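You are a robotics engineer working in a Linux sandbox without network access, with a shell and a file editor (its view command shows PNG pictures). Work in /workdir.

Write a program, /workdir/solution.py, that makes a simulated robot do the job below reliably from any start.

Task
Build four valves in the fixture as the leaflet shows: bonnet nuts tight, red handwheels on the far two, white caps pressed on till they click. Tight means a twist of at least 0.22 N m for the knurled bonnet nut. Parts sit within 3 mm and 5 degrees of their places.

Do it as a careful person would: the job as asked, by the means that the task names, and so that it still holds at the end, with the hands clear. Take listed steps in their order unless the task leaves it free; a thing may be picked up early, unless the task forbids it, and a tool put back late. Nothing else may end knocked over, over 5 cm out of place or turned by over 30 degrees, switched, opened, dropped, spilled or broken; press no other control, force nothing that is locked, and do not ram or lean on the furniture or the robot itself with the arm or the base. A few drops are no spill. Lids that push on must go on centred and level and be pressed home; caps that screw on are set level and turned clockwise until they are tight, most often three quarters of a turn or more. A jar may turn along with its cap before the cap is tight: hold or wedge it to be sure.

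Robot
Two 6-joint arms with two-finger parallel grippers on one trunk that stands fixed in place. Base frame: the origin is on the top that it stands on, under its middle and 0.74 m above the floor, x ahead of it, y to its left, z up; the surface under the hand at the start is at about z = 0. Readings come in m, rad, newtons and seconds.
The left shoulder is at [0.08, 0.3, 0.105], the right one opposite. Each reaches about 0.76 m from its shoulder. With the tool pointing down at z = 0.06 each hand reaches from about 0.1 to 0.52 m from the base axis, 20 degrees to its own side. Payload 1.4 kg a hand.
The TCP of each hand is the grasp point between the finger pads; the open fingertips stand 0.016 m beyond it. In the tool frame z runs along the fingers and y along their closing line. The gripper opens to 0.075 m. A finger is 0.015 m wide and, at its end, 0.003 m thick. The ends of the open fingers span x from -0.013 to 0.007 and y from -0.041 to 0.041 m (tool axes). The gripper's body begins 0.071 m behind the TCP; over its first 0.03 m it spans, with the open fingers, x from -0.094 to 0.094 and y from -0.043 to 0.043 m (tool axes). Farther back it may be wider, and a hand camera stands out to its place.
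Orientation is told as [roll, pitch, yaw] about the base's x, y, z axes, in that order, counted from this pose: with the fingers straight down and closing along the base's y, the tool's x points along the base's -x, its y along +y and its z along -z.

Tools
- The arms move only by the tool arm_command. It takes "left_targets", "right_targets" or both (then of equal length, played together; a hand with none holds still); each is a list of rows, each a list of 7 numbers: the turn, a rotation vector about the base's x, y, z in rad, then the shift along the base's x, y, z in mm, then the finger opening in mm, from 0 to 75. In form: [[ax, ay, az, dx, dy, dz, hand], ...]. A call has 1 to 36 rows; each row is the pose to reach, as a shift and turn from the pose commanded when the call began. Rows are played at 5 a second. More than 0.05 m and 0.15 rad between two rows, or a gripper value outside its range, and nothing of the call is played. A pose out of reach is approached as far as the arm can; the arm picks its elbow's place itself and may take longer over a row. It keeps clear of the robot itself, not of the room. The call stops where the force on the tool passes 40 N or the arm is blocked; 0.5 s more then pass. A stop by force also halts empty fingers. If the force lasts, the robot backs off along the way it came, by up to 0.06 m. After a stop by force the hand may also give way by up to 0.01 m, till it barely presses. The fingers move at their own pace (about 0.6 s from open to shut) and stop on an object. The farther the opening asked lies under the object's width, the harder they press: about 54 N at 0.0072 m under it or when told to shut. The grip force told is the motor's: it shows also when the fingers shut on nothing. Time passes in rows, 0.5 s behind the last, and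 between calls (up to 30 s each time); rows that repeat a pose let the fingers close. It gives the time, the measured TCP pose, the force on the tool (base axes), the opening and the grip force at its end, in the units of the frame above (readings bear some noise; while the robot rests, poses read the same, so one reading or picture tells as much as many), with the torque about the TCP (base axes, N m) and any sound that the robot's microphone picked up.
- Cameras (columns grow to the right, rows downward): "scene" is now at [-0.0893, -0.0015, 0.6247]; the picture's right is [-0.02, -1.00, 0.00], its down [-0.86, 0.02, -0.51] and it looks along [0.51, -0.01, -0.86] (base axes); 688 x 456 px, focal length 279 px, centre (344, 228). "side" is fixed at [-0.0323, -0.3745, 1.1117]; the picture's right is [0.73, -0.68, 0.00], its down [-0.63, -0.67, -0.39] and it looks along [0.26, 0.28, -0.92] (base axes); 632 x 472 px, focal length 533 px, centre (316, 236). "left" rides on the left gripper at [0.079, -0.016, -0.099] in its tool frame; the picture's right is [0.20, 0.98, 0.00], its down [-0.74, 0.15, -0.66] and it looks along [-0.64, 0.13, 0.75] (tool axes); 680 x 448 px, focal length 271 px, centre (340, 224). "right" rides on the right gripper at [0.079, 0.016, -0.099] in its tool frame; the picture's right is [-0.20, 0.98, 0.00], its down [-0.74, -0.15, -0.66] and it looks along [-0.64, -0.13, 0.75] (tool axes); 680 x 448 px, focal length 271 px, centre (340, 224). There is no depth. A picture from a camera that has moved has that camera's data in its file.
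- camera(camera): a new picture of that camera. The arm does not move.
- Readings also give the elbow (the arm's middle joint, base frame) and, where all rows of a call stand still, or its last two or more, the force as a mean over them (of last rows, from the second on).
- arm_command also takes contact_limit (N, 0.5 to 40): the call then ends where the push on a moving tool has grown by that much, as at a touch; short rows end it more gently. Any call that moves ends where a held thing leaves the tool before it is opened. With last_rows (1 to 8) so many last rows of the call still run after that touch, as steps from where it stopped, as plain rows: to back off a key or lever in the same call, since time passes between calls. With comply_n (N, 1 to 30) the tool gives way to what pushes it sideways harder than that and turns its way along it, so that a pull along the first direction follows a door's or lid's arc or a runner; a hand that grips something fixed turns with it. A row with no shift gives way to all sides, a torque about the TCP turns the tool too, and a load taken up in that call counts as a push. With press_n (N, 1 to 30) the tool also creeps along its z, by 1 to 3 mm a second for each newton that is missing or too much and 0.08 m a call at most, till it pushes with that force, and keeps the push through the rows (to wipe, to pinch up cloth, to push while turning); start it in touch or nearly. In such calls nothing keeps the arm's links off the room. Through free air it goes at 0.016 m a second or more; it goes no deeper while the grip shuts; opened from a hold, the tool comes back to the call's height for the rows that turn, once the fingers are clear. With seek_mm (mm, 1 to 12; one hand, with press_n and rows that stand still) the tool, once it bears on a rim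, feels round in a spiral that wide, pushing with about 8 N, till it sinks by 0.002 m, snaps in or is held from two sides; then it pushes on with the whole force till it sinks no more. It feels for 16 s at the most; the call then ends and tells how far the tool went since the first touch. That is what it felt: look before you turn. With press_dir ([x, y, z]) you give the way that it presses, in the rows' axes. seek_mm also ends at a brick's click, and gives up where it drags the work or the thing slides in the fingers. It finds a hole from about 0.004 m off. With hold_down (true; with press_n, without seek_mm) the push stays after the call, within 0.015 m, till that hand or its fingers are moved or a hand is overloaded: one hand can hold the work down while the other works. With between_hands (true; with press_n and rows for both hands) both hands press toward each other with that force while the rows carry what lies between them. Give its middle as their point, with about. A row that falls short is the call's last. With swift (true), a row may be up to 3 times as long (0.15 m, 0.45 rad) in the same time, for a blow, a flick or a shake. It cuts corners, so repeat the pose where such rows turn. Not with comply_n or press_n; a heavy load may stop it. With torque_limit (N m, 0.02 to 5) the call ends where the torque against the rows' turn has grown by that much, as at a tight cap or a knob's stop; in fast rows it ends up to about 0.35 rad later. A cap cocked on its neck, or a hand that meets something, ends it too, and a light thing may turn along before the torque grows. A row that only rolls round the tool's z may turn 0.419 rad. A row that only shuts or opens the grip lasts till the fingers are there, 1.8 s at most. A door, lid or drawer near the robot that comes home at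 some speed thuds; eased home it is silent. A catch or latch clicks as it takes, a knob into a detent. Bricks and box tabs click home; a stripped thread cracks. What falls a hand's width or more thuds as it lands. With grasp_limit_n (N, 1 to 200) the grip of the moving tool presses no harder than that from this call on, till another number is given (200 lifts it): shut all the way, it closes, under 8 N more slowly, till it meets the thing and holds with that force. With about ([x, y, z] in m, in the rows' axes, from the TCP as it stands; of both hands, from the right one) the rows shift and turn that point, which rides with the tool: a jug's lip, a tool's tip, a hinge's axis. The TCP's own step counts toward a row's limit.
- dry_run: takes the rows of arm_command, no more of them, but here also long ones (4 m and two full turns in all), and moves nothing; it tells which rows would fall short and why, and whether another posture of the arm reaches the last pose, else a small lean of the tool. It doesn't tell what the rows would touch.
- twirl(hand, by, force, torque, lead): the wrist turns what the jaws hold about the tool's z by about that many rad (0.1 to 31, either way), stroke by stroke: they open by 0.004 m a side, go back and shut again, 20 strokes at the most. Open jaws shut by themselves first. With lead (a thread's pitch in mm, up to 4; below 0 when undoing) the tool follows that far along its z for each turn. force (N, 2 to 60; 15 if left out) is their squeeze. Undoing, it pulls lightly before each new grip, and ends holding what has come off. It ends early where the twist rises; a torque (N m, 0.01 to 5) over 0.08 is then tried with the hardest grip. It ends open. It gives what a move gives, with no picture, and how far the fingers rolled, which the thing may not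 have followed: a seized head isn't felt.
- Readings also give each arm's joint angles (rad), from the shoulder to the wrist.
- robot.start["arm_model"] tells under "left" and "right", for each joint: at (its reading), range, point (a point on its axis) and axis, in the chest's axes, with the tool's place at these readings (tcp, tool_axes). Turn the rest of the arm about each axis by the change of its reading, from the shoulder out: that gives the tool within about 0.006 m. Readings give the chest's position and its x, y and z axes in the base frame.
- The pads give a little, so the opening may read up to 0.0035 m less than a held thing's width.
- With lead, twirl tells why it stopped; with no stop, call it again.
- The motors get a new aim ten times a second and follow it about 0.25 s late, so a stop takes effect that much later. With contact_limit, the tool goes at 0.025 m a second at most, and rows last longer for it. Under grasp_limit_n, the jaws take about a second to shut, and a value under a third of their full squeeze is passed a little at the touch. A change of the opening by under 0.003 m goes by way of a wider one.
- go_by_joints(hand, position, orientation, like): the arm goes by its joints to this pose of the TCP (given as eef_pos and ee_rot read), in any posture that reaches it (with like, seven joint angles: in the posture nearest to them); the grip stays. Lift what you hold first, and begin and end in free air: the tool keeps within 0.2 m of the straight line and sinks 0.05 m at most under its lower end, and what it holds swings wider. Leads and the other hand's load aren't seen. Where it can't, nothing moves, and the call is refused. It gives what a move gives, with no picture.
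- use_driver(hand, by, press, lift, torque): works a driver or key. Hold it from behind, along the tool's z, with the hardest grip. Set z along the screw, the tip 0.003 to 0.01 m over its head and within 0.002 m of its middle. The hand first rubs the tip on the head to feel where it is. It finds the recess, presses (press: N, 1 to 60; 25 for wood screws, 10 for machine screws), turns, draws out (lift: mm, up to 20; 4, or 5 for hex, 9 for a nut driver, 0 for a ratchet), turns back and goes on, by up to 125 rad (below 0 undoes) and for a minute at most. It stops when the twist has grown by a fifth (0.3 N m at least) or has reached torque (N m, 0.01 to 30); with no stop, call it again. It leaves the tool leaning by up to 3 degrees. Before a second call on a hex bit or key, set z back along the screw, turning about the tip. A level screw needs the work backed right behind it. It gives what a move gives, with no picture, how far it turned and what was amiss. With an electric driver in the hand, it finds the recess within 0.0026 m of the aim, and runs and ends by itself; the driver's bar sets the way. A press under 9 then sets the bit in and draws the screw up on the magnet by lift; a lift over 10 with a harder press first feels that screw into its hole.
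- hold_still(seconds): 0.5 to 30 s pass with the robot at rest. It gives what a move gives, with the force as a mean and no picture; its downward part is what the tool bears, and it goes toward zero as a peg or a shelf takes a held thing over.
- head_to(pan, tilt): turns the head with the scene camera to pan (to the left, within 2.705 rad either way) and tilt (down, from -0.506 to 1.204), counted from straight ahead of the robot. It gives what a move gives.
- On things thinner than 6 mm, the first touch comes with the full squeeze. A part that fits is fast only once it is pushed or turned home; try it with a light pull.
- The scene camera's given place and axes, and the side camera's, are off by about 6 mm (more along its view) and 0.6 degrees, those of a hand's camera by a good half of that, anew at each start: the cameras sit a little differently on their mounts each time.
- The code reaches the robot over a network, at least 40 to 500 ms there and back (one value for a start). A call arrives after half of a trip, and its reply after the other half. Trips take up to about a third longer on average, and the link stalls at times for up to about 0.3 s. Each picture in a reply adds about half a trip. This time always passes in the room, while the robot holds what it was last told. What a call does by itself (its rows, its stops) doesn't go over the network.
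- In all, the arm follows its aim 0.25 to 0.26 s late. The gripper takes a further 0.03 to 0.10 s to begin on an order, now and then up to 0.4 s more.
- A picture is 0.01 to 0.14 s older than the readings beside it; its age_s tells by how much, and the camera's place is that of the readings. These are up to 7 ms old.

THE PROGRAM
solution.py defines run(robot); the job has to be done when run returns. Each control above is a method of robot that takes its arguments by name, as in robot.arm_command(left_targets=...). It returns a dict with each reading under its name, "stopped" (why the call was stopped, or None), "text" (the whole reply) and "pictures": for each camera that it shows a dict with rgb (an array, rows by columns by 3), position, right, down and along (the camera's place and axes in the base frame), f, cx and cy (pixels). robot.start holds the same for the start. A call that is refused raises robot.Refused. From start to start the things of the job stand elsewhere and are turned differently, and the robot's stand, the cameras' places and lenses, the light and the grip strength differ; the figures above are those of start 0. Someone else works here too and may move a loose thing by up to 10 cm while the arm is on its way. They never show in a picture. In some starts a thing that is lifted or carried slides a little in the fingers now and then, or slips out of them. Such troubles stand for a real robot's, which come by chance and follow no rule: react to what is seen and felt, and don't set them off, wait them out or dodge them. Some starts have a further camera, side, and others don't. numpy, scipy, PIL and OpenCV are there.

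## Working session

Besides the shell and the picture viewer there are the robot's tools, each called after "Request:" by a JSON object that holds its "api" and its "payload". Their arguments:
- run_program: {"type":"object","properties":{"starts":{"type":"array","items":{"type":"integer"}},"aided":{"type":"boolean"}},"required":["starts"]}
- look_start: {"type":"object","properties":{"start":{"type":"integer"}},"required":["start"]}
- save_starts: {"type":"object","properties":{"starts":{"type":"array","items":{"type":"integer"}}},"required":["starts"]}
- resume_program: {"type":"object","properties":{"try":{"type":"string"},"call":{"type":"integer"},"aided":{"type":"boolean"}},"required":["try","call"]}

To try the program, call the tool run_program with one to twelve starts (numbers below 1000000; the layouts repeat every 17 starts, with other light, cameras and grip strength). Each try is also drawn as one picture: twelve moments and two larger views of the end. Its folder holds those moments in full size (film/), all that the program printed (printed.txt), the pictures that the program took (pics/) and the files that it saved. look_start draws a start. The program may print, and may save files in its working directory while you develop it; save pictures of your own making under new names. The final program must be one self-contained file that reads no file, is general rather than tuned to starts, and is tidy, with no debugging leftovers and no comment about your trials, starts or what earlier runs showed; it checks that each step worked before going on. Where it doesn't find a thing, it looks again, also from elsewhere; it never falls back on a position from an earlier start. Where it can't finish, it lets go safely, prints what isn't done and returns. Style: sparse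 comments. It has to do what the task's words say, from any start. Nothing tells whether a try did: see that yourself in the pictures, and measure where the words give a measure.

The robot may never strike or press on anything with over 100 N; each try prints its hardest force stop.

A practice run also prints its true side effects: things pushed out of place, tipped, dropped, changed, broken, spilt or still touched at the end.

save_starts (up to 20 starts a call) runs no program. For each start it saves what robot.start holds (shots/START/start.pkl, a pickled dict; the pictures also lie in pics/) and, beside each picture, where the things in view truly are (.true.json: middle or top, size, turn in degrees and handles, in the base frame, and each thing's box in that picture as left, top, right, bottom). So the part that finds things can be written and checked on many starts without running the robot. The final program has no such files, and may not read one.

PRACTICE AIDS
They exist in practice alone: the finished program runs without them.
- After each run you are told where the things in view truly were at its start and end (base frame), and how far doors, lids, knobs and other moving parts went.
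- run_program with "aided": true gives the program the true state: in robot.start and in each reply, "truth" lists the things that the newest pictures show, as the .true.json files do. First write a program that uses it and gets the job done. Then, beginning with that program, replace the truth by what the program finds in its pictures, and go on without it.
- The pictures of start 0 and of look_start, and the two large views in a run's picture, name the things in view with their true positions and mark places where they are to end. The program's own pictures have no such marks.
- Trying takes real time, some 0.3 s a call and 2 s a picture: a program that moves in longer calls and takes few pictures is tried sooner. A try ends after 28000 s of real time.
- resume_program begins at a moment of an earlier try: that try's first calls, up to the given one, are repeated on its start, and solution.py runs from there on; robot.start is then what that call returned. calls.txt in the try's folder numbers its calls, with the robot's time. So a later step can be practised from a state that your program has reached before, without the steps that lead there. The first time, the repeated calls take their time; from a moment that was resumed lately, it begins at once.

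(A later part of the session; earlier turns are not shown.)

Request:
{"api": "run_program", "payload": {"starts": [1,2,4,6,7,8,9,11,13,14,15,16], "aided": true}}

```text
start 1: the program ran to its end; ended at 624 s after 421 calls; force stops 0; side effects: valve body on the floor; valve wheel on the floor; picture: runs/016_start1/film.png
truly, at the start (base frame, m): nickel-plated valve body middle [0.484, 0.385, 0.025], turned -83.0 degrees; valve spindle middle [0.22, 0.519, 0.032], turned -30.0 degrees; red handwheel middle [0.324, -0.056, 0.007], turned 78.0 degrees; nickel-plated valve body middle [0.411, -0.028, 0.025], turned -99.0 degrees; valve spindle middle [0.411, 0.34, 0.032], turned -153.0 degrees; red handwheel middle [0.503, -0.23, 0.007], turned 5.0 degrees; nickel-plated valve body middle [0.065, 0.112, 0.025], turned -145.0 degrees; valve spindle middle [0.22, 0.395, 0.032], turned 97.0 degrees; blue handwheel middle [0.427, -0.331, 0.007], turned 127.0 degrees; nickel-plated valve body middle [0.027, -0.15, 0.025], turned 105.0 degrees; valve spindle middle [0.279, 0.539, 0.032], turned 68.0 degrees; blue handwheel middle [0.427, -0.164, 0.007], turned -68.0 degrees; knurled bonnet nut middle [0.209, -0.143, 0.009], turned 146.0 degrees; white spindle cap middle [0.36, 0.517, 0.007], turned -34.0 degrees; knurled bonnet nut middle [0.091, -0.051, 0.009], turned -114.0 degrees; white spindle cap middle [0.401, 0.226, 0.007], turned 88.0 degrees
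truly, at the end (base frame, m): nickel-plated valve body middle [-0.557, 1.05, -0.71], turned -52.0 degrees; valve spindle middle [0.317, 0.529, 0.015], turned 96.0 degrees; red handwheel middle [0.368, 0.39, 0.007], turned 174.0 degrees; nickel-plated valve body middle [0.273, 0.6, 0.03], turned 28.0 degrees; valve spindle middle [0.374, 0.294, 0.015], turned 153.0 degrees; red handwheel middle [0.503, -0.23, 0.007], turned 5.0 degrees; nickel-plated valve body middle [0.619, 0.375, 0.025], turned 68.0 degrees; valve spindle middle [0.419, 0.528, 0.015], turned 155.0 degrees; blue handwheel middle [0.241, -0.568, -0.733], turned -171.0 degrees; nickel-plated valve body middle [0.15, 0.122, 0.029], turned -40.0 degrees; valve spindle middle [0.349, 0.537, 0.015], turned -180.0 degrees; blue handwheel middle [0.184, -0.103, 0.007], turned 123.0 degrees; knurled bonnet nut middle [0.463, 0.506, 0.009], turned -179.0 degrees; white spindle cap middle [0.367, 0.526, 0.007], turned -33.0 degrees; knurled bonnet nut middle [0.195, -0.166, 0.009], turned -148.0 degrees; knurled bonnet nut middle [0.491, -0.095, 0.009], turned 167.0 degrees

start 2: the program ran to its end; ended at 598 s after 376 calls; force stops 0; side effects: valve wheel on the floor; valve body is still touched; picture: runs/016_start2/film.png
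truly, at the start (base frame, m): nickel-plated valve body middle [0.233, 0.406, 0.025], turned -165.0 degrees; valve spindle middle [0.471, 0.112, 0.032], turned -110.0 degrees; red handwheel middle [0.448, -0.085, 0.007], turned 16.0 degrees; nickel-plated valve body middle [0.09, 0.14, 0.025], turned -26.0 degrees; valve spindle middle [0.401, 0.498, 0.032], turned -129.0 degrees; red handwheel middle [0.231, -0.274, 0.007], turned 7.0 degrees; nickel-plated valve body middle [0.213, -0.162, 0.025], turned -43.0 degrees; valve spindle middle [0.46, 0.174, 0.032], turned -93.0 degrees; blue handwheel middle [0.461, -0.397, 0.007], turned -157.0 degrees; nickel-plated valve body middle [0.162, -0.049, 0.025], turned 117.0 degrees; valve spindle middle [0.524, 0.305, 0.032], turned -142.0 degrees; blue handwheel middle [0.438, -0.221, 0.007], turned 113.0 degrees; knurled bonnet nut middle [0.503, 0.002, 0.009], turned -87.0 degrees; white spindle cap middle [0.178, 0.225, 0.007], turned -69.0 degrees; knurled bonnet nut middle [0.309, -0.104, 0.009], turned 66.0 degrees; white spindle cap middle [0.502, 0.219, 0.007], turned -77.0 degrees
truly, at the end (base frame, m): nickel-plated valve body middle [0.238, 0.543, 0.03], turned -175.0 degrees; valve spindle middle [0.372, -0.445, 0.015], turned -156.0 degrees; red handwheel middle [0.042, -0.044, 0.007], turned -101.0 degrees; nickel-plated valve body middle [0.104, 0.602, 0.025], turned 78.0 degrees; valve spindle middle [0.414, 0.644, 0.015], turned -160.0 degrees; red handwheel middle [0.231, -0.274, 0.007], turned 7.0 degrees; nickel-plated valve body middle [0.211, -0.164, 0.051], turned -43.0 degrees; valve spindle middle [0.46, 0.174, 0.032], turned -93.0 degrees; blue handwheel middle [0.407, -0.373, -0.733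], turned 105.0 degrees; nickel-plated valve body middle [0.078, 0.474, 0.018], turned -56.0 degrees; valve spindle middle [0.524, 0.305, 0.032], turned -142.0 degrees; blue handwheel middle [0.422, -0.233, 0.007], turned 125.0 degrees; knurled bonnet nut middle [0.503, 0.002, 0.009], turned -87.0 degrees; white spindle cap middle [0.267, 0.101, 0.022], turned 166.0 degrees; knurled bonnet nut middle [0.142, -0.182, 0.009], turned -12.0 degrees; white spindle cap middle [0.502, 0.219, 0.007], turned -77.0 degrees
EXC ValueError('cannot convert float NaN to integer')

start 4: the program ran to its end; ended at 544 s after 384 calls; force stops 0; side effects: none; picture: runs/016_start4/film.png
truly, at the start (base frame, m): nickel-plated valve body middle [0.07, 0.47, 0.025], turned -130.0 degrees; valve spindle middle [0.201, 0.61, 0.032], turned 130.0 degrees; red handwheel middle [0.446, 0.172, 0.007], turned 154.0 degrees; nickel-plated valve body middle [0.459, 0.642, 0.025], turned 62.0 degrees; valve spindle middle [0.416, 0.409, 0.032], turned 159.0 degrees; red handwheel middle [0.442, -0.123, 0.007], turned -137.0 degrees; nickel-plated valve body middle [0.167, 0.244, 0.025], turned -82.0 degrees; valve spindle middle [0.198, 0.326, 0.032], turned -47.0 degrees; blue handwheel middle [0.254, -0.259, 0.007], turned -162.0 degrees; nickel-plated valve body middle [0.338, 0.004, 0.025], turned -68.0 degrees; valve spindle middle [0.475, 0.259, 0.032], turned 66.0 degrees; blue handwheel middle [0.456, 0.074, 0.007], turned 47.0 degrees; knurled bonnet nut middle [0.208, 0.126, 0.009], turned 131.0 degrees; white spindle cap middle [0.5, 0.414, 0.007], turned 71.0 degrees; knurled bonnet nut middle [0.499, -0.005, 0.009], turned -178.0 degrees; white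 spindle cap middle [0.302, 0.485, 0.007], turned -20.0 degrees
truly, at the end (base frame, m):

start 6: the program ran to its end; ended at 775 s after 439 calls; force stops 0; side effects: valve spindle on the floor; picture: runs/016_start6/film.png
truly, at the start (base frame, m): nickel-plated valve body middle [0.246, 0.432, 0.025], turned -155.0 degrees; valve spindle middle [0.227, 0.164, 0.032], turned -36.0 degrees; red handwheel middle [0.386, -0.119, 0.007], turned -114.0 degrees; nickel-plated valve body middle [0.548, 0.313, 0.025], turned 110.0 degrees; valve spindle middle [0.431, 0.479, 0.032], turned -94.0 degrees; red handwheel middle [0.363, -0.218, 0.007], turned -78.0 degrees; nickel-plated valve body middle [0.22, -0.141, 0.025], turned 101.0 degrees; valve spindle middle [0.446, 0.29, 0.032], turned 0.0 degrees; blue handwheel middle [0.627, -0.369, 0.007], turned 31.0 degrees; nickel-plated valve body middle [0.125, 0.06, 0.025], turned 5.0 degrees; valve spindle middle [0.263, 0.216, 0.032], turned 82.0 degrees; blue handwheel middle [0.464, -0.201, 0.007], turned -68.0 degrees; knurled bonnet nut middle [0.512, -0.131, 0.009], turned 19.0 degrees; white spindle cap middle [0.451, 0.332, 0.007], turned -149.0 degrees; knurled bonnet nut middle [0.478, 0.096, 0.009], turned 15.0 degrees; white spindle cap middle [0.517, 0.212, 0.007], turned -6.0 degrees
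truly, at the end (base frame, m): nickel-plated valve body middle [0.102, 0.587, 0.018], turned 19.0 degrees; valve spindle middle [0.409, -0.399, -0.725], turned 6.0 degrees; red handwheel middle [0.142, 0.443, 0.007], turned -58.0 degrees; nickel-plated valve body middle [0.434, 0.07, 0.025], turned 82.0 degrees; valve spindle middle [0.182, 0.055, 0.015], turned -176.0 degrees; red handwheel middle [0.363, -0.218, 0.007], turned -78.0 degrees; nickel-plated valve body middle [0.262, 0.54, 0.025], turned -168.0 degrees; valve spindle middle [0.446, 0.29, 0.032], turned 0.0 degrees; blue handwheel middle [0.483, -0.472, 0.007], turned 7.0 degrees; nickel-plated valve body middle [0.204, 0.618, 0.025], turned 101.0 degrees; valve spindle middle [0.263, 0.216, 0.032], turned 82.0 degrees; blue handwheel middle [0.298, -0.525, 0.007], turned -146.0 degrees; knurled bonnet nut middle [0.319, -0.429, 0.009], turned -3.0 degrees; white spindle cap middle [0.297, 0.108, 0.021], turned 95.0 degrees; knurled bonnet nut middle [0.324, 0.205, 0.019], turned 110.0 degrees; white spindle cap middle [0.27, -0.12, 0.008], turned -77.0 degrees

start 7: the program ran to its end; ended at 589 s after 355 calls; force stops 0; side effects: none; picture: runs/016_start7/film.png
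truly, at the start (base frame, m): nickel-plated valve body middle [-0.003, 0.456, 0.025], turned -116.0 degrees; valve spindle middle [0.4, 0.395, 0.032], turned -106.0 degrees; red handwheel middle [0.391, 0.064, 0.007], turned -23.0 degrees; nickel-plated valve body middle [0.179, 0.323, 0.025], turned 1.0 degrees; valve spindle middle [0.357, 0.316, 0.032], turned 23.0 degrees; red handwheel middle [0.358, -0.132, 0.007], turned -77.0 degrees; nickel-plated valve body middle [0.116, 0.003, 0.025], turned 139.0 degrees; valve spindle middle [0.332, 0.525, 0.032], turned 15.0 degrees; blue handwheel middle [0.341, -0.306, 0.007], turned -18.0 degrees; nickel-plated valve body middle [0.187, -0.296, 0.025], turned 114.0 degrees; valve spindle middle [0.021, 0.146, 0.032], turned -180.0 degrees; blue handwheel middle [0.052, -0.122, 0.007], turned 65.0 degrees; knurled bonnet nut middle [0.361, 0.218, 0.009], turned -121.0 degrees; white spindle cap middle [0.433, 0.479, 0.007], turned 114.0 degrees; knurled bonnet nut middle [0.292, -0.058, 0.009], turned -2.0 degrees; white spindle cap middle [0.375, 0.164, 0.007], turned 55.0 degrees
truly, at the end (base frame, m): nickel-plated valve body middle [0.175, 0.612, 0.025], turned -131.0 degrees; valve spindle middle [0.315, 0.426, 0.011], turned -68.0 degrees; red handwheel middle [0.297, 0.017, 0.007], turned -49.0 degrees; nickel-plated valve body middle [0.196, -0.052, 0.026], turned -153.0 degrees; valve spindle middle [0.437, 0.15, 0.015], turned 6.0 degrees; red handwheel middle [0.238, -0.219, 0.007], turned 123.0 degrees; nickel-plated valve body middle [0.266, -0.036, 0.018], turned 121.0 degrees; valve spindle middle [0.332, 0.525, 0.032], turned 15.0 degrees; blue handwheel middle [0.278, -0.409, 0.007], turned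 -8.0 degrees; nickel-plated valve body middle [0.149, 0.085, 0.034], turned -85.0 degrees; valve spindle middle [0.021, 0.146, 0.032], turned -180.0 degrees; blue handwheel middle [0.052, -0.122, 0.007], turned 65.0 degrees; knurled bonnet nut middle [0.492, 0.308, 0.009], turned 20.0 degrees; white spindle cap middle [0.323, 0.075, 0.007], turned -121.0 degrees; knurled bonnet nut middle [0.292, -0.058, 0.009], turned -2.0 degrees; white spindle cap middle [0.422, -0.15, 0.011], turned 61.0 degrees

start 8: the program ran to its end; ended at 765 s after 440 calls; force stops 0; side effects: valve wheel on the floor; valve cap on the floor; valve nut on the floor; picture: runs/016_start8/film.png
truly, at the start (base frame, m): nickel-plated valve body middle [0.14, 0.43, 0.025], turned 28.0 degrees; valve spindle middle [0.502, 0.334, 0.032], turned 140.0 degrees; red handwheel middle [0.444, 0.016, 0.007], turned 13.0 degrees; nickel-plated valve body middle [0.17, 0.313, 0.025], turned -166.0 degrees; valve spindle middle [0.49, 0.45, 0.032], turned -157.0 degrees; red handwheel middle [0.384, -0.28, 0.007], turned -134.0 degrees; nickel-plated valve body middle [0.219, -0.218, 0.025], turned 147.0 degrees; valve spindle middle [0.457, 0.148, 0.032], turned 56.0 degrees; blue handwheel middle [0.567, -0.317, 0.007], turned 140.0 degrees; nickel-plated valve body middle [0.18, -0.046, 0.025], turned -69.0 degrees; valve spindle middle [0.455, 0.199, 0.032], turned -119.0 degrees; blue handwheel middle [0.512, -0.066, 0.007], turned -50.0 degrees; knurled bonnet nut middle [0.129, 0.124, 0.009], turned -5.0 degrees; white spindle cap middle [0.189, 0.239, 0.007], turned -7.0 degrees; knurled bonnet nut middle [0.599, -0.134, 0.009], turned -125.0 degrees; white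 spindle cap middle [0.52, 0.179, 0.007], turned 17.0 degrees
truly, at the end (base frame, m): nickel-plated valve body middle [0.267, 0.567, 0.018], turned 9.0 degrees; valve spindle middle [0.226, 0.57, 0.015], turned -170.0 degrees; red handwheel middle [0.157, 0.492, 0.007], turned 108.0 degrees; nickel-plated valve body middle [0.343, 0.318, 0.025], turned 149.0 degrees; valve spindle middle [0.194, -0.012, 0.032], turned 134.0 degrees; red handwheel middle [0.384, -0.28, 0.007], turned -134.0 degrees; nickel-plated valve body middle [0.455, -0.348, 0.018], turned 116.0 degrees; valve spindle middle [0.457, 0.148, 0.032], turned 56.0 degrees; blue handwheel middle [0.233, -0.693, -0.733], turned 114.0 degrees; nickel-plated valve body middle [0.108, -0.113, 0.018], turned -3.0 degrees; valve spindle middle [0.455, 0.199, 0.032], turned -119.0 degrees; blue handwheel middle [0.047, 0.606, 0.007], turned 58.0 degrees; knurled bonnet nut middle [0.124, 0.679, 0.009], turned 20.0 degrees; white spindle cap middle [0.189, 0.239, 0.007], turned -7.0 degrees; knurled bonnet nut middle [0.599, -0.134, 0.009], turned -125.0 degrees; white spindle cap middle [0.371, 0.207, 0.022], turned 41.0 degrees

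start 9: the program ran to its end; ended at 604 s after 393 calls; force stops 0; side effects: valve body on the floor; valve body on the floor; picture: runs/016_start9/film.png
truly, at the start (base frame, m): nickel-plated valve body middle [0.328, 0.23, 0.025], turned 166.0 degrees; valve spindle middle [0.474, -0.043, 0.032], turned -15.0 degrees; red handwheel middle [0.505, -0.332, 0.007], turned -61.0 degrees; nickel-plated valve body middle [0.121, 0.005, 0.025], turned -154.0 degrees; valve spindle middle [0.53, -0.042, 0.032], turned -149.0 degrees; red handwheel middle [0.121, -0.486, 0.007], turned -43.0 degrees; nickel-plated valve body middle [0.503, -0.237, 0.025], turned -47.0 degrees; valve spindle middle [0.204, -0.087, 0.032], turned -122.0 degrees; blue handwheel middle [0.379, -0.73, 0.007], turned -24.0 degrees; nickel-plated valve body middle [0.161, -0.365, 0.025], turned -92.0 degrees; valve spindle middle [0.275, -0.033, 0.032], turned -98.0 degrees; blue handwheel middle [0.355, -0.559, 0.007], turned -125.0 degrees; knurled bonnet nut middle [0.429, -0.122, 0.009], turned 177.0 degrees; white spindle cap middle [0.175, -0.172, 0.007], turned 26.0 degrees; knurled bonnet nut middle [0.356, -0.45, 0.009], turned -78.0 degrees; white spindle cap middle [0.414, -0.042, 0.007], turned 144.0 degrees
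truly, at the end (base frame, m): nickel-plated valve body middle [0.387, 0.426, -0.722], turned 179.0 degrees; valve spindle middle [0.474, -0.043, 0.032], turned -15.0 degrees; red handwheel middle [0.505, -0.332, 0.007], turned -61.0 degrees; nickel-plated valve body middle [0.295, 0.619, -0.715], turned -54.0 degrees; valve spindle middle [0.53, -0.042, 0.032], turned -149.0 degrees; red handwheel middle [0.129, -0.7, 0.007], turned 44.0 degrees; nickel-plated valve body middle [0.167, -0.28, 0.018], turned 167.0 degrees; valve spindle middle [0.298, 0.001, 0.015], turned -98.0 degrees; blue handwheel middle [0.431, -0.415, 0.007], turned 113.0 degrees; nickel-plated valve body middle [0.161, -0.365, 0.025], turned -92.0 degrees; valve spindle middle [0.275, -0.033, 0.032], turned -98.0 degrees; blue handwheel middle [0.164, -0.536, 0.007], turned -175.0 degrees; knurled bonnet nut middle [0.429, -0.122, 0.009], turned 177.0 degrees; white spindle cap middle [0.088, -0.009, 0.007], turned 112.0 degrees; knurled bonnet nut middle [0.248, -0.657, 0.009], turned 12.0 degrees; white spindle cap middle [0.462, -0.66, 0.008], turned 98.0 degrees

start 11: the program ran to its end; ended at 685 s after 450 calls; force stops 0; side effects: valve body on the floor; picture: runs/016_start11/film.png
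truly, at the start (base frame, m): nickel-plated valve body middle [0.341, 0.48, 0.025], turned 177.0 degrees; valve spindle middle [0.167, 0.013, 0.032], turned 175.0 degrees; red handwheel middle [0.442, -0.014, 0.007], turned -11.0 degrees; nickel-plated valve body middle [0.501, 0.394, 0.025], turned -116.0 degrees; valve spindle middle [0.506, 0.307, 0.032], turned -131.0 degrees; red handwheel middle [0.523, -0.249, 0.007], turned -61.0 degrees; nickel-plated valve body middle [0.214, -0.217, 0.025], turned 151.0 degrees; valve spindle middle [0.268, 0.23, 0.032], turned 59.0 degrees; blue handwheel middle [0.431, -0.435, 0.007], turned -25.0 degrees; nickel-plated valve body middle [0.271, -0.357, 0.025], turned -14.0 degrees; valve spindle middle [0.42, 0.191, 0.032], turned -135.0 degrees; blue handwheel middle [0.344, -0.133, 0.007], turned 179.0 degrees; knurled bonnet nut middle [0.521, -0.013, 0.009], turned -134.0 degrees; white spindle cap middle [0.103, 0.168, 0.007], turned 145.0 degrees; knurled bonnet nut middle [0.458, 0.108, 0.009], turned 44.0 degrees; white spindle cap middle [0.522, 0.058, 0.007], turned -56.0 degrees
truly, at the end (base frame, m): nickel-plated valve body middle [0.301, 0.653, 0.025], turned -145.0 degrees; valve spindle middle [0.132, -0.024, 0.015], turned -178.0 degrees; red handwheel middle [0.291, 0.465, 0.007], turned 10.0 degrees; nickel-plated valve body middle [0.409, 0.224, 0.018], turned -141.0 degrees; valve spindle middle [0.506, 0.307, 0.032], turned -131.0 degrees; red handwheel middle [0.523, -0.249, 0.007], turned -61.0 degrees; nickel-plated valve body middle [0.33, -0.313, 0.018], turned -104.0 degrees; valve spindle middle [0.39, 0.432, 0.015], turned 99.0 degrees; blue handwheel middle [0.296, -0.264, 0.007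], turned -4.0 degrees; nickel-plated valve body middle [-0.118, -1.001, -0.714], turned -70.0 degrees; valve spindle middle [0.445, 0.232, 0.032], turned -66.0 degrees; blue handwheel middle [0.193, 0.588, 0.007], turned -68.0 degrees; knurled bonnet nut middle [0.092, -0.108, 0.009], turned -148.0 degrees; white spindle cap middle [0.103, 0.168, 0.007], turned 145.0 degrees; knurled bonnet nut middle [0.131, 0.501, 0.009], turned -88.0 degrees; white spindle cap middle [0.532, -0.001, 0.008], turned -97.0 degrees

start 13: the program ran to its end; ended at 713 s after 412 calls; force stops 0; side effects: valve nut on the floor; valve wheel on the floor; valve wheel on the floor; picture: runs/016_start13/film.png
truly, at the start (base frame, m): nickel-plated valve body middle [0.49, 0.286, 0.025], turned 19.0 degrees; valve spindle middle [0.413, 0.127, 0.032], turned -65.0 degrees; red handwheel middle [0.336, -0.177, 0.007], turned -176.0 degrees; nickel-plated valve body middle [0.237, 0.319, 0.025], turned -24.0 degrees; valve spindle middle [0.176, 0.411, 0.032], turned 60.0 degrees; red handwheel middle [0.168, -0.343, 0.007], turned 89.0 degrees; nickel-plated valve body middle [0.11, 0.03, 0.025], turned -29.0 degrees; valve spindle middle [0.191, 0.137, 0.032], turned -172.0 degrees; blue handwheel middle [0.346, -0.386, 0.007], turned 166.0 degrees; nickel-plated valve body middle [0.181, -0.256, 0.025], turned -49.0 degrees; valve spindle middle [0.41, 0.449, 0.032], turned 109.0 degrees; blue handwheel middle [0.485, -0.129, 0.007], turned -91.0 degrees; knurled bonnet nut middle [0.145, -0.067, 0.009], turned -61.0 degrees; white spindle cap middle [0.484, 0.4, 0.007], turned 102.0 degrees; knurled bonnet nut middle [0.17, -0.148, 0.009], turned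 120.0 degrees; white spindle cap middle [0.526, 0.126, 0.007], turned 50.0 degrees
truly, at the end (base frame, m): nickel-plated valve body middle [0.19, 0.614, 0.025], turned 72.0 degrees; valve spindle middle [0.413, 0.127, 0.032], turned -65.0 degrees; red handwheel middle [0.339, 0.577, 0.007], turned -130.0 degrees; nickel-plated valve body middle [0.175, 0.326, 0.025], turned -24.0 degrees; valve spindle middle [0.176, 0.411, 0.032], turned 60.0 degrees; red handwheel middle [0.168, -0.343, 0.007], turned 89.0 degrees; nickel-plated valve body middle [0.424, 0.534, 0.018], turned 28.0 degrees; valve spindle middle [0.499, -0.279, 0.015], turned 137.0 degrees; blue handwheel middle [0.093, -0.679, -0.733], turned -45.0 degrees; nickel-plated valve body middle [0.364, -0.011, 0.047], turned 44.0 degrees; valve spindle middle [0.38, 0.533, 0.018], turned 116.0 degrees; blue handwheel middle [-2.264, -3.923, -0.717], turned -124.0 degrees; knurled bonnet nut middle [0.364, 0.679, 0.009], turned -72.0 degrees; white spindle cap middle [0.26, 0.59, 0.008], turned -84.0 degrees; knurled bonnet nut middle [0.198, 0.001, 0.009], turned 99.0 degrees; white spindle cap middle [0.526, 0.126, 0.007], turned 50.0 degrees

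start 14: the program ran to its end; ended at 631 s after 437 calls; force stops 0; side effects: none; picture: runs/016_start14/film.png
truly, at the start (base frame, m): nickel-plated valve body middle [0.248, 0.48, 0.025], turned -34.0 degrees; valve spindle middle [0.521, 0.445, 0.032], turned 1.0 degrees; red handwheel middle [0.571, -0.087, 0.007], turned -126.0 degrees; nickel-plated valve body middle [0.183, 0.268, 0.025], turned 176.0 degrees; valve spindle middle [0.428, 0.265, 0.032], turned -4.0 degrees; red handwheel middle [0.354, -0.26, 0.007], turned -34.0 degrees; nickel-plated valve body middle [0.513, 0.151, 0.025], turned 70.0 degrees; valve spindle middle [0.163, 0.153, 0.032], turned -74.0 degrees; blue handwheel middle [0.413, -0.382, 0.007], turned 170.0 degrees; nickel-plated valve body middle [0.245, -0.167, 0.025], turned 175.0 degrees; valve spindle middle [0.324, 0.547, 0.032], turned 9.0 degrees; blue handwheel middle [0.426, -0.077, 0.007], turned -89.0 degrees; knurled bonnet nut middle [0.498, -0.007, 0.009], turned 38.0 degrees; white spindle cap middle [0.515, 0.269, 0.007], turned 131.0 degrees; knurled bonnet nut middle [0.162, -0.042, 0.009], turned -68.0 degrees; white spindle cap middle [0.411, 0.523, 0.007], turned -92.0 degrees
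truly, at the end (base frame, m): nickel-plated valve body middle [0.262, 0.594, 0.025], turned -14.0 degrees; valve spindle middle [0.521, 0.445, 0.032], turned 1.0 degrees; red handwheel middle [0.571, -0.087, 0.007], turned -126.0 degrees; nickel-plated valve body middle [0.283, 0.109, 0.039], turned -137.0 degrees; valve spindle middle [0.374, 0.24, 0.015], turned -44.0 degrees; red handwheel middle [0.304, -0.485, 0.007], turned -75.0 degrees; nickel-plated valve body middle [0.202, 0.712, 0.018], turned -126.0 degrees; valve spindle middle [0.075, -0.03, 0.015], turned -100.0 degrees; blue handwheel middle [0.425, -0.201, 0.007], turned -153.0 degrees; nickel-plated valve body middle [0.174, 0.536, 0.025], turned -60.0 degrees; valve spindle middle [0.324, 0.547, 0.032], turned 9.0 degrees; blue handwheel middle [0.145, 0.192, 0.007], turned -115.0 degrees; knurled bonnet nut middle [0.199, 0.02, 0.009], turned -157.0 degrees; knurled bonnet nut middle [0.064, -0.085, 0.009], turned -149.0 degrees; white spindle cap middle [-0.01, 0.098, 0.008], turned -44.0 degrees; knurled bonnet nut middle [0.248, -0.257, 0.009], turned -90.0 degrees

start 15: the program ran to its end; ended at 641 s after 445 calls; force stops 0; side effects: none; picture: runs/016_start15/film.png
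truly, at the start (base frame, m): nickel-plated valve body middle [0.244, 0.163, 0.025], turned -112.0 degrees; valve spindle middle [0.138, -0.031, 0.032], turned 166.0 degrees; red handwheel middle [0.45, -0.297, 0.007], turned -68.0 degrees; nickel-plated valve body middle [0.15, -0.174, 0.025], turned 82.0 degrees; valve spindle middle [0.201, -0.062, 0.032], turned 4.0 degrees; red handwheel middle [0.087, -0.488, 0.007], turned -117.0 degrees; nickel-plated valve body middle [0.386, -0.527, 0.025], turned -9.0 degrees; valve spindle middle [0.2, 0.046, 0.032], turned -7.0 degrees; blue handwheel middle [0.281, -0.506, 0.007], turned -107.0 degrees; nickel-plated valve body middle [0.638, -0.516, 0.025], turned 40.0 degrees; valve spindle middle [0.257, 0.062, 0.032], turned -26.0 degrees; blue handwheel middle [0.488, -0.371, 0.007], turned 97.0 degrees; knurled bonnet nut middle [0.373, -0.303, 0.009], turned -169.0 degrees; white spindle cap middle [0.223, 0.002, 0.007], turned 174.0 degrees; knurled bonnet nut middle [0.16, -0.259, 0.009], turned 177.0 degrees; white spindle cap middle [0.423, 0.271, 0.007], turned 175.0 degrees
truly, at the end (base frame, m): nickel-plated valve body middle [0.207, -0.57, 0.018], turned -74.0 degrees; valve spindle middle [0.186, 0.062, 0.033], turned -172.0 degrees; red handwheel middle [0.45, -0.297, 0.007], turned -68.0 degrees; nickel-plated valve body middle [0.379, -0.485, 0.025], turned 34.0 degrees; valve spindle middle [0.201, -0.062, 0.032], turned 4.0 degrees; red handwheel middle [0.363, -0.355, 0.007], turned -174.0 degrees; nickel-plated valve body middle [0.164, -0.54, 0.025], turned -22.0 degrees; valve spindle middle [0.202, 0.045, 0.032], turned -6.0 degrees; blue handwheel middle [0.406, -0.599, 0.007],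 turned -37.0 degrees; nickel-plated valve body middle [0.478, -0.195, 0.018], turned -145.0 degrees; valve spindle middle [0.087, 0.025, 0.021], turned -40.0 degrees; blue handwheel middle [0.089, 0.028, 0.007], turned -76.0 degrees; knurled bonnet nut middle [0.318, -0.468, 0.009], turned -126.0 degrees; white spindle cap middle [0.413, -0.245, 0.007], turned 126.0 degrees; knurled bonnet nut middle [0.16, -0.259, 0.009], turned 177.0 degrees; white spindle cap middle [0.423, 0.271, 0.007], turned 175.0 degrees

start 16: the program ran to its end; ended at 735 s after 444 calls; force stops 0; side effects: valve cap is still touched; picture: runs/016_start16/film.png
truly, at the start (base frame, m): nickel-plated valve body middle [0.302, 0.197, 0.025], turned -2.0 degrees; valve spindle middle [0.522, 0.067, 0.032], turned 139.0 degrees; red handwheel middle [0.462, -0.244, 0.007], turned 17.0 degrees; nickel-plated valve body middle [0.145, -0.16, 0.025], turned -8.0 degrees; valve spindle middle [0.238, 0.02, 0.032], turned -10.0 degrees; red handwheel middle [0.287, -0.62, 0.007], turned -123.0 degrees; nickel-plated valve body middle [0.204, -0.333, 0.025], turned 63.0 degrees; valve spindle middle [0.277, -0.033, 0.032], turned 126.0 degrees; blue handwheel middle [0.589, -0.588, 0.007], turned -107.0 degrees; nickel-plated valve body middle [0.119, -0.451, 0.025], turned 147.0 degrees; valve spindle middle [0.42, 0.029, 0.037], turned 88.0 degrees; blue handwheel middle [0.45, -0.416, 0.007], turned -118.0 degrees; knurled bonnet nut middle [0.287, -0.409, 0.009], turned 134.0 degrees; white spindle cap middle [0.377, 0.172, 0.007], turned 24.0 degrees; knurled bonnet nut middle [0.453, -0.094, 0.009], turned -171.0 degrees; white spindle cap middle [0.057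, 0.065, 0.007], turned 18.0 degrees
truly, at the end (base frame, m): nickel-plated valve body middle [0.302, 0.197, 0.025], turned -2.0 degrees; valve spindle middle [0.522, 0.067, 0.032], turned 139.0 degrees; red handwheel middle [0.462, -0.244, 0.007], turned 17.0 degrees; nickel-plated valve body middle [0.16, -0.604, 0.031], turned -126.0 degrees; valve spindle middle [0.244, -0.03, 0.015], turned -8.0 degrees; red handwheel middle [0.321, -0.536, 0.007], turned -179.0 degrees; nickel-plated valve body middle [0.103, 0.072, 0.025], turned 178.0 degrees; valve spindle middle [0.277, -0.033, 0.032], turned 126.0 degrees; blue handwheel middle [0.243, -0.339, 0.007], turned -94.0 degrees; nickel-plated valve body middle [0.184, -0.558, 0.026], turned -153.0 degrees; valve spindle middle [0.262, -0.269, 0.015], turned 20.0 degrees; blue handwheel middle [0.176, -0.41, 0.007], turned -63.0 degrees; knurled bonnet nut middle [0.323, -0.481, 0.009], turned 162.0 degrees; white spindle cap middle [0.092, -0.559, 0.007], turned -165.0 degrees; knurled bonnet nut middle [0.079, -0.081, 0.009], turned 29.0 degrees; white spindle cap middle [0.038, 0.068, 0.007], turned 27.0 degrees
EXC ValueError('cannot convert float NaN to integer')
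```

```bash
cd /workdir; tail -22 runs/016_start2/trace.txt | cut -c1-160; tail -16 runs/016_start16/trace.txt | cut -c1-160| head -8; python3 - <<'E'
import re,glob,collections,ast
import numpy as np
D=collections.defaultdict(list)
for f in sorted(glob.glob('/workdir/runs/016_*/trace.txt')):
    for l in open(f):
        m=re.match(r'(\d+) DROP ([a-z ]+) \[(.*?)\] (\{.*)',l)
        if m:
            t=ast.literal_eval(m[4]); s=np.array(m[3].split(),float)
            D[m[2].split()[-1]].append((t['tilt'],int(t['centre'][2]*1000),int(100*np.hypot(*(s[:2]-t['centre'][:2])))))
        if 'LOST' in l or 'TROUBLE' in l: print(f[14:25],l.strip())
for k,v in D.items(): print(k,sorted(v))
E
```

```text
349 grip 35.60 [0.02 -0.68 0.41] [-0.25 0.06 0.61 -0.84 -0.07 -0.30]
350 held [0.47 -0.15 0.43] 0.03 0.00 0.79
357 LOST nut [0.30 -0.58 0.01]
369 hover body True body [204.8 -155.8 26.6] [1.46 0.84 -0.95] 1.00 0.00
372 close look [0.40 1.20 -0.27] 12.27 0.69
374 grip 28.00 [-0.21 -0.68 -0.68] [0.71 -0.20 0.70 -0.69 -0.03 -0.19]
375 held [-0.44 -0.37 0.03] 12.29 0.00 0.77
376 Traceback (most recent call last):
  File "/workdir/lib/dbg.py", line 73, in run
    try: f(robot)
         ~^^^^^^^
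  File "solution.py", line 43, in run
    arm.travel(arm.posture(pose(R,[*(spot-0.07*d)[:2],0.125])))
    ~~~~~~~~~~^^^^^^^^^^^^^^^^^^^^^^^^^^^^^^^^^^^^^^^^^^^^^^^^^
  File "/workdir/lib/core.py", line 924, in travel
    for fine in itertools.islice(self.clear_ways(goal, max(self.width, opening or 0)), 10):
                ~~~~~~~~~~~~~~~~^^^^^^^^^^^^^^^^^^^^^^^^^^^^^^^^^^^^^^^^^^^^^^^^^^^^^^^^^^
  File "/workdir/lib/core.py", line 902, in clear_ways
    fine = np.vstack([np.linspace(p, q, 2 + int(np.abs(p - q).max() / 0.03)) for p, q in zip(way, way[1:])])
                                            ~~~^^^^^^^^^^^^^^^^^^^^^^^^^^^^
ValueError: cannot convert float NaN to integer

443 held [-0.25 -0.08 -0.14] 0.72 0.01 1.00
444 Traceback (most recent call last):
  File "/workdir/lib/dbg.py", line 73, in run
    try: f(robot)
         ~^^^^^^^
  File "solution.py", line 43, in run
    arm.travel(arm.posture(pose(R,[*(spot-0.07*d)[:2],0.125])))
    ~~~~~~~~~~^^^^^^^^^^^^^^^^^^^^^^^^^^^^^^^^^^^^^^^^^^^^^^^^^
016_start1/ 88 LOST body [0.12 0.60 0.01]
016_start1/ 298 LOST cap [0.12 -0.04 0.01]
016_start1/ 364 LOST nut [0.34 -0.42 0.01]
016_start1/ 415 LOST cap [0.24 0.07 0.00]
016_start11 95 LOST body [0.20 -0.60 0.01]
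016_start11 219 LOST cap [0.18 0.60 0.01]
016_start11 296 LOST blue wheel [0.24 0.54 0.01]
016_start11 321 LOST cap [0.36 0.52 0.01]
016_start11 398 LOST nut [0.26 -0.48 0.01]
016_start13 82 TROUBLE the part is not where it was seen
016_start13 292 LOST cap [0.38 -0.46 0.01]
016_start13 344 LOST blue wheel [0.14 -0.54 0.01]
016_start13 371 LOST nut [0.28 -0.56 0.01]
016_start13 395 TROUBLE the way is out of reach
016_start13 410 TROUBLE the fingers did not close on the cap
016_start14 337 TROUBLE no clear way
016_start14 379 LOST nut [0.36 -0.32 0.01]
016_start14 431 LOST cap [0.32 0.08 -0.00]
016_start15 156 TROUBLE the nut slipped out of the fingers
016_start15 199 LOST cap [0.28 -0.40 0.01]
016_start15 226 LOST spindle [0.12 0.00 0.01]
016_start15 254 LOST nut [0.28 -0.60 0.01]
016_start15 312 LOST cap [0.22 -0.48 0.01]
016_start16 92 TROUBLE the arm was stopped on its way
016_start16 170 LOST nut [0.38 -0.50 0.01]
016_start16 227 LOST cap [0.38 -0.34 0.01]
016_start16 432 TROUBLE the part is not where it was seen
016_start2/ 108 TROUBLE the arm was stopped on its way
016_start2/ 243 TROUBLE the arm was stopped on its way
016_start2/ 279 LOST cap [0.20 -0.54 0.01]
016_start2/ 357 LOST nut [0.30 -0.58 0.01]
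016_start4/ 106 TROUBLE the part is not where it was seen
016_start4/ 152 LOST nut [0.22 0.00 0.01]
016_start4/ 252 TROUBLE the arm was stopped on its way
016_start4/ 294 LOST cap [0.14 0.04 0.01]
016_start4/ 321 LOST spindle [0.24 0.08 0.01]
016_start4/ 342 LOST blue wheel [0.24 0.60 0.01]
016_start4/ 356 TROUBLE the nut lies the other way round
016_start4/ 360 TROUBLE the part is not where it was seen
016_start4/ 378 LOST cap [0.26 0.20 0.00]
016_start6/ 258 LOST nut [0.30 -0.42 0.01]
016_start6/ 308 LOST cap [0.42 -0.32 0.01]
016_start6/ 333 LOST spindle [0.14 -0.54 0.01]
016_start6/ 384 LOST nut [0.32 -0.32 0.01]
016_start7/ 211 LOST cap [0.38 0.20 0.01]
016_start7/ 260 LOST nut [0.42 0.40 0.01]
016_start7/ 272 TROUBLE the part is not where it was seen
016_start7/ 322 TROUBLE the part is not where it was seen
016_start7/ 326 TROUBLE the part is not where it was seen
016_start8/ 217 LOST cap [0.14 0.00 0.01]
016_start8/ 263 LOST nut [0.26 0.44 0.01]
016_start8/ 314 LOST cap [0.14 0.58 0.01]
016_start8/ 382 LOST nut [0.30 -0.50 0.01]
016_start9/ 110 TROUBLE the part is not where it was seen
016_start9/ 128 LOST nut [0.22 -0.48 0.01]
016_start9/ 293 TROUBLE the part is not where it was seen
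016_start9/ 336 LOST nut [0.36 -0.52 0.01]
016_start9/ 387 LOST cap [0.32 -0.23 -0.00]
body [(0, -715, 6), (0, 25, 3), (0, 25, 4), (0, 25, 5), (0, 25, 6), (0, 25, 6), (0, 25, 7), (0, 25, 7), (0, 25, 8), (0, 25, 8), (0, 25, 9), (0, 25, 10), (0, 25, 10), (0, 25, 11), (0, 25, 20), (0, 39, 6), (46, -710, 81), (46, 30, 2), (46, 30, 5), (46, 30, 7), (82, -714, 51), (82, 26, 4), (82, 26, 5), (96, 25, 13), (122, -722, 18), (122, 18, 2), (122, 18, 3), (122, 18, 6), (122, 18, 7), (122, 18, 7), (122, 18, 9), (122, 18, 12), (122, 18, 12), (122, 18, 12), (122, 18, 14), (122, 18, 15), (122, 18, 16), (126, 34, 4), (155, 29, 8)]
nut [(0, 9, 9), (90, 19, 29), (180, 9, 1), (180, 9, 3), (180, 9, 3), (180, 9, 5), (180, 9, 6), (180, 9, 7), (180, 9, 7), (180, 9, 10), (180, 9, 10), (180, 9, 11), (180, 9, 11), (180, 9, 12), (180, 9, 13), (180, 9, 14), (180, 9, 37)]
wheel [(0, -733, 2), (0, -733, 20), (0, -733, 27), (0, 7, 4), (0, 7, 5), (0, 7, 5), (0, 7, 6), (0, 7, 6), (0, 7, 6), (0, 7, 6), (0, 7, 7), (0, 7, 7), (0, 7, 7), (0, 7, 7), (0, 7, 7), (0, 7, 8), (0, 7, 8), (0, 7, 9), (0, 7, 9), (0, 7, 10), (0, 7, 13), (0, 7, 18), (90, -717, 225), (180, -733, 20), (180, 7, 5), (180, 7, 5), (180, 7, 7), (180, 7, 7), (180, 7, 7), (180, 7, 8), (180, 7, 11), (180, 7, 12)]
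cap [(0, 7, 27), (0, 21, 5), (86, 8, 3), (86, 8, 4), (88, 8, 9), (88, 8, 12), (88, 8, 13), (88, 8, 21), (88, 8, 23), (88, 8, 45), (88, 11, 30), (88, 22, 7), (90, 22, 15), (180, 7, 4), (180, 7, 5), (180, 7, 7), (180, 7, 8)]
spindle [(0, 32, 9), (8, 33, 13), (71, 18, 13), (77, 15, 11), (78, -725, 30), (78, 15, 1), (78, 15, 2), (78, 15, 6), (78, 15, 6), (78, 15, 7), (78, 15, 8), (78, 15, 8), (78, 15, 10), (78, 15, 12), (78, 15, 12), (78, 15, 13), (78, 15, 13), (78, 15, 13), (78, 15, 16), (103, 11, 10)]
```

```bash
cd /workdir; ls; wc -l src/*; cat build.py; cat tmp/stub_full.py
```

```text
build.py
crop.py
lib
mont.py
pics
runs
shots
show.py
snaps.py
solution.py
src
start0
tmp
  123 src/a_kin.py
  292 src/b_vis.py
  248 src/c_bench.py
  297 src/d_arm.py
  106 src/e_survey.py
  136 src/f_plan.py
  299 src/g_job.py
  152 src/h_main.py
 1653 total
import glob,sys
src=''.join(open(f).read() for f in sorted(glob.glob('/workdir/src/*.py')))
open('/workdir/lib/core.py','w').write(src)
if 'final' in sys.argv:
    open('/workdir/solution.py','w').write(''.join(l for l in src.splitlines(True) if not l.rstrip().endswith('# DEV')))
import os; os.environ['OPENBLAS_NUM_THREADS']='1'
import sys; sys.path.insert(0,'/workdir/lib')
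from dbg import *
import core
@guarded
def run(robot):
    core.run(Log(robot))
```

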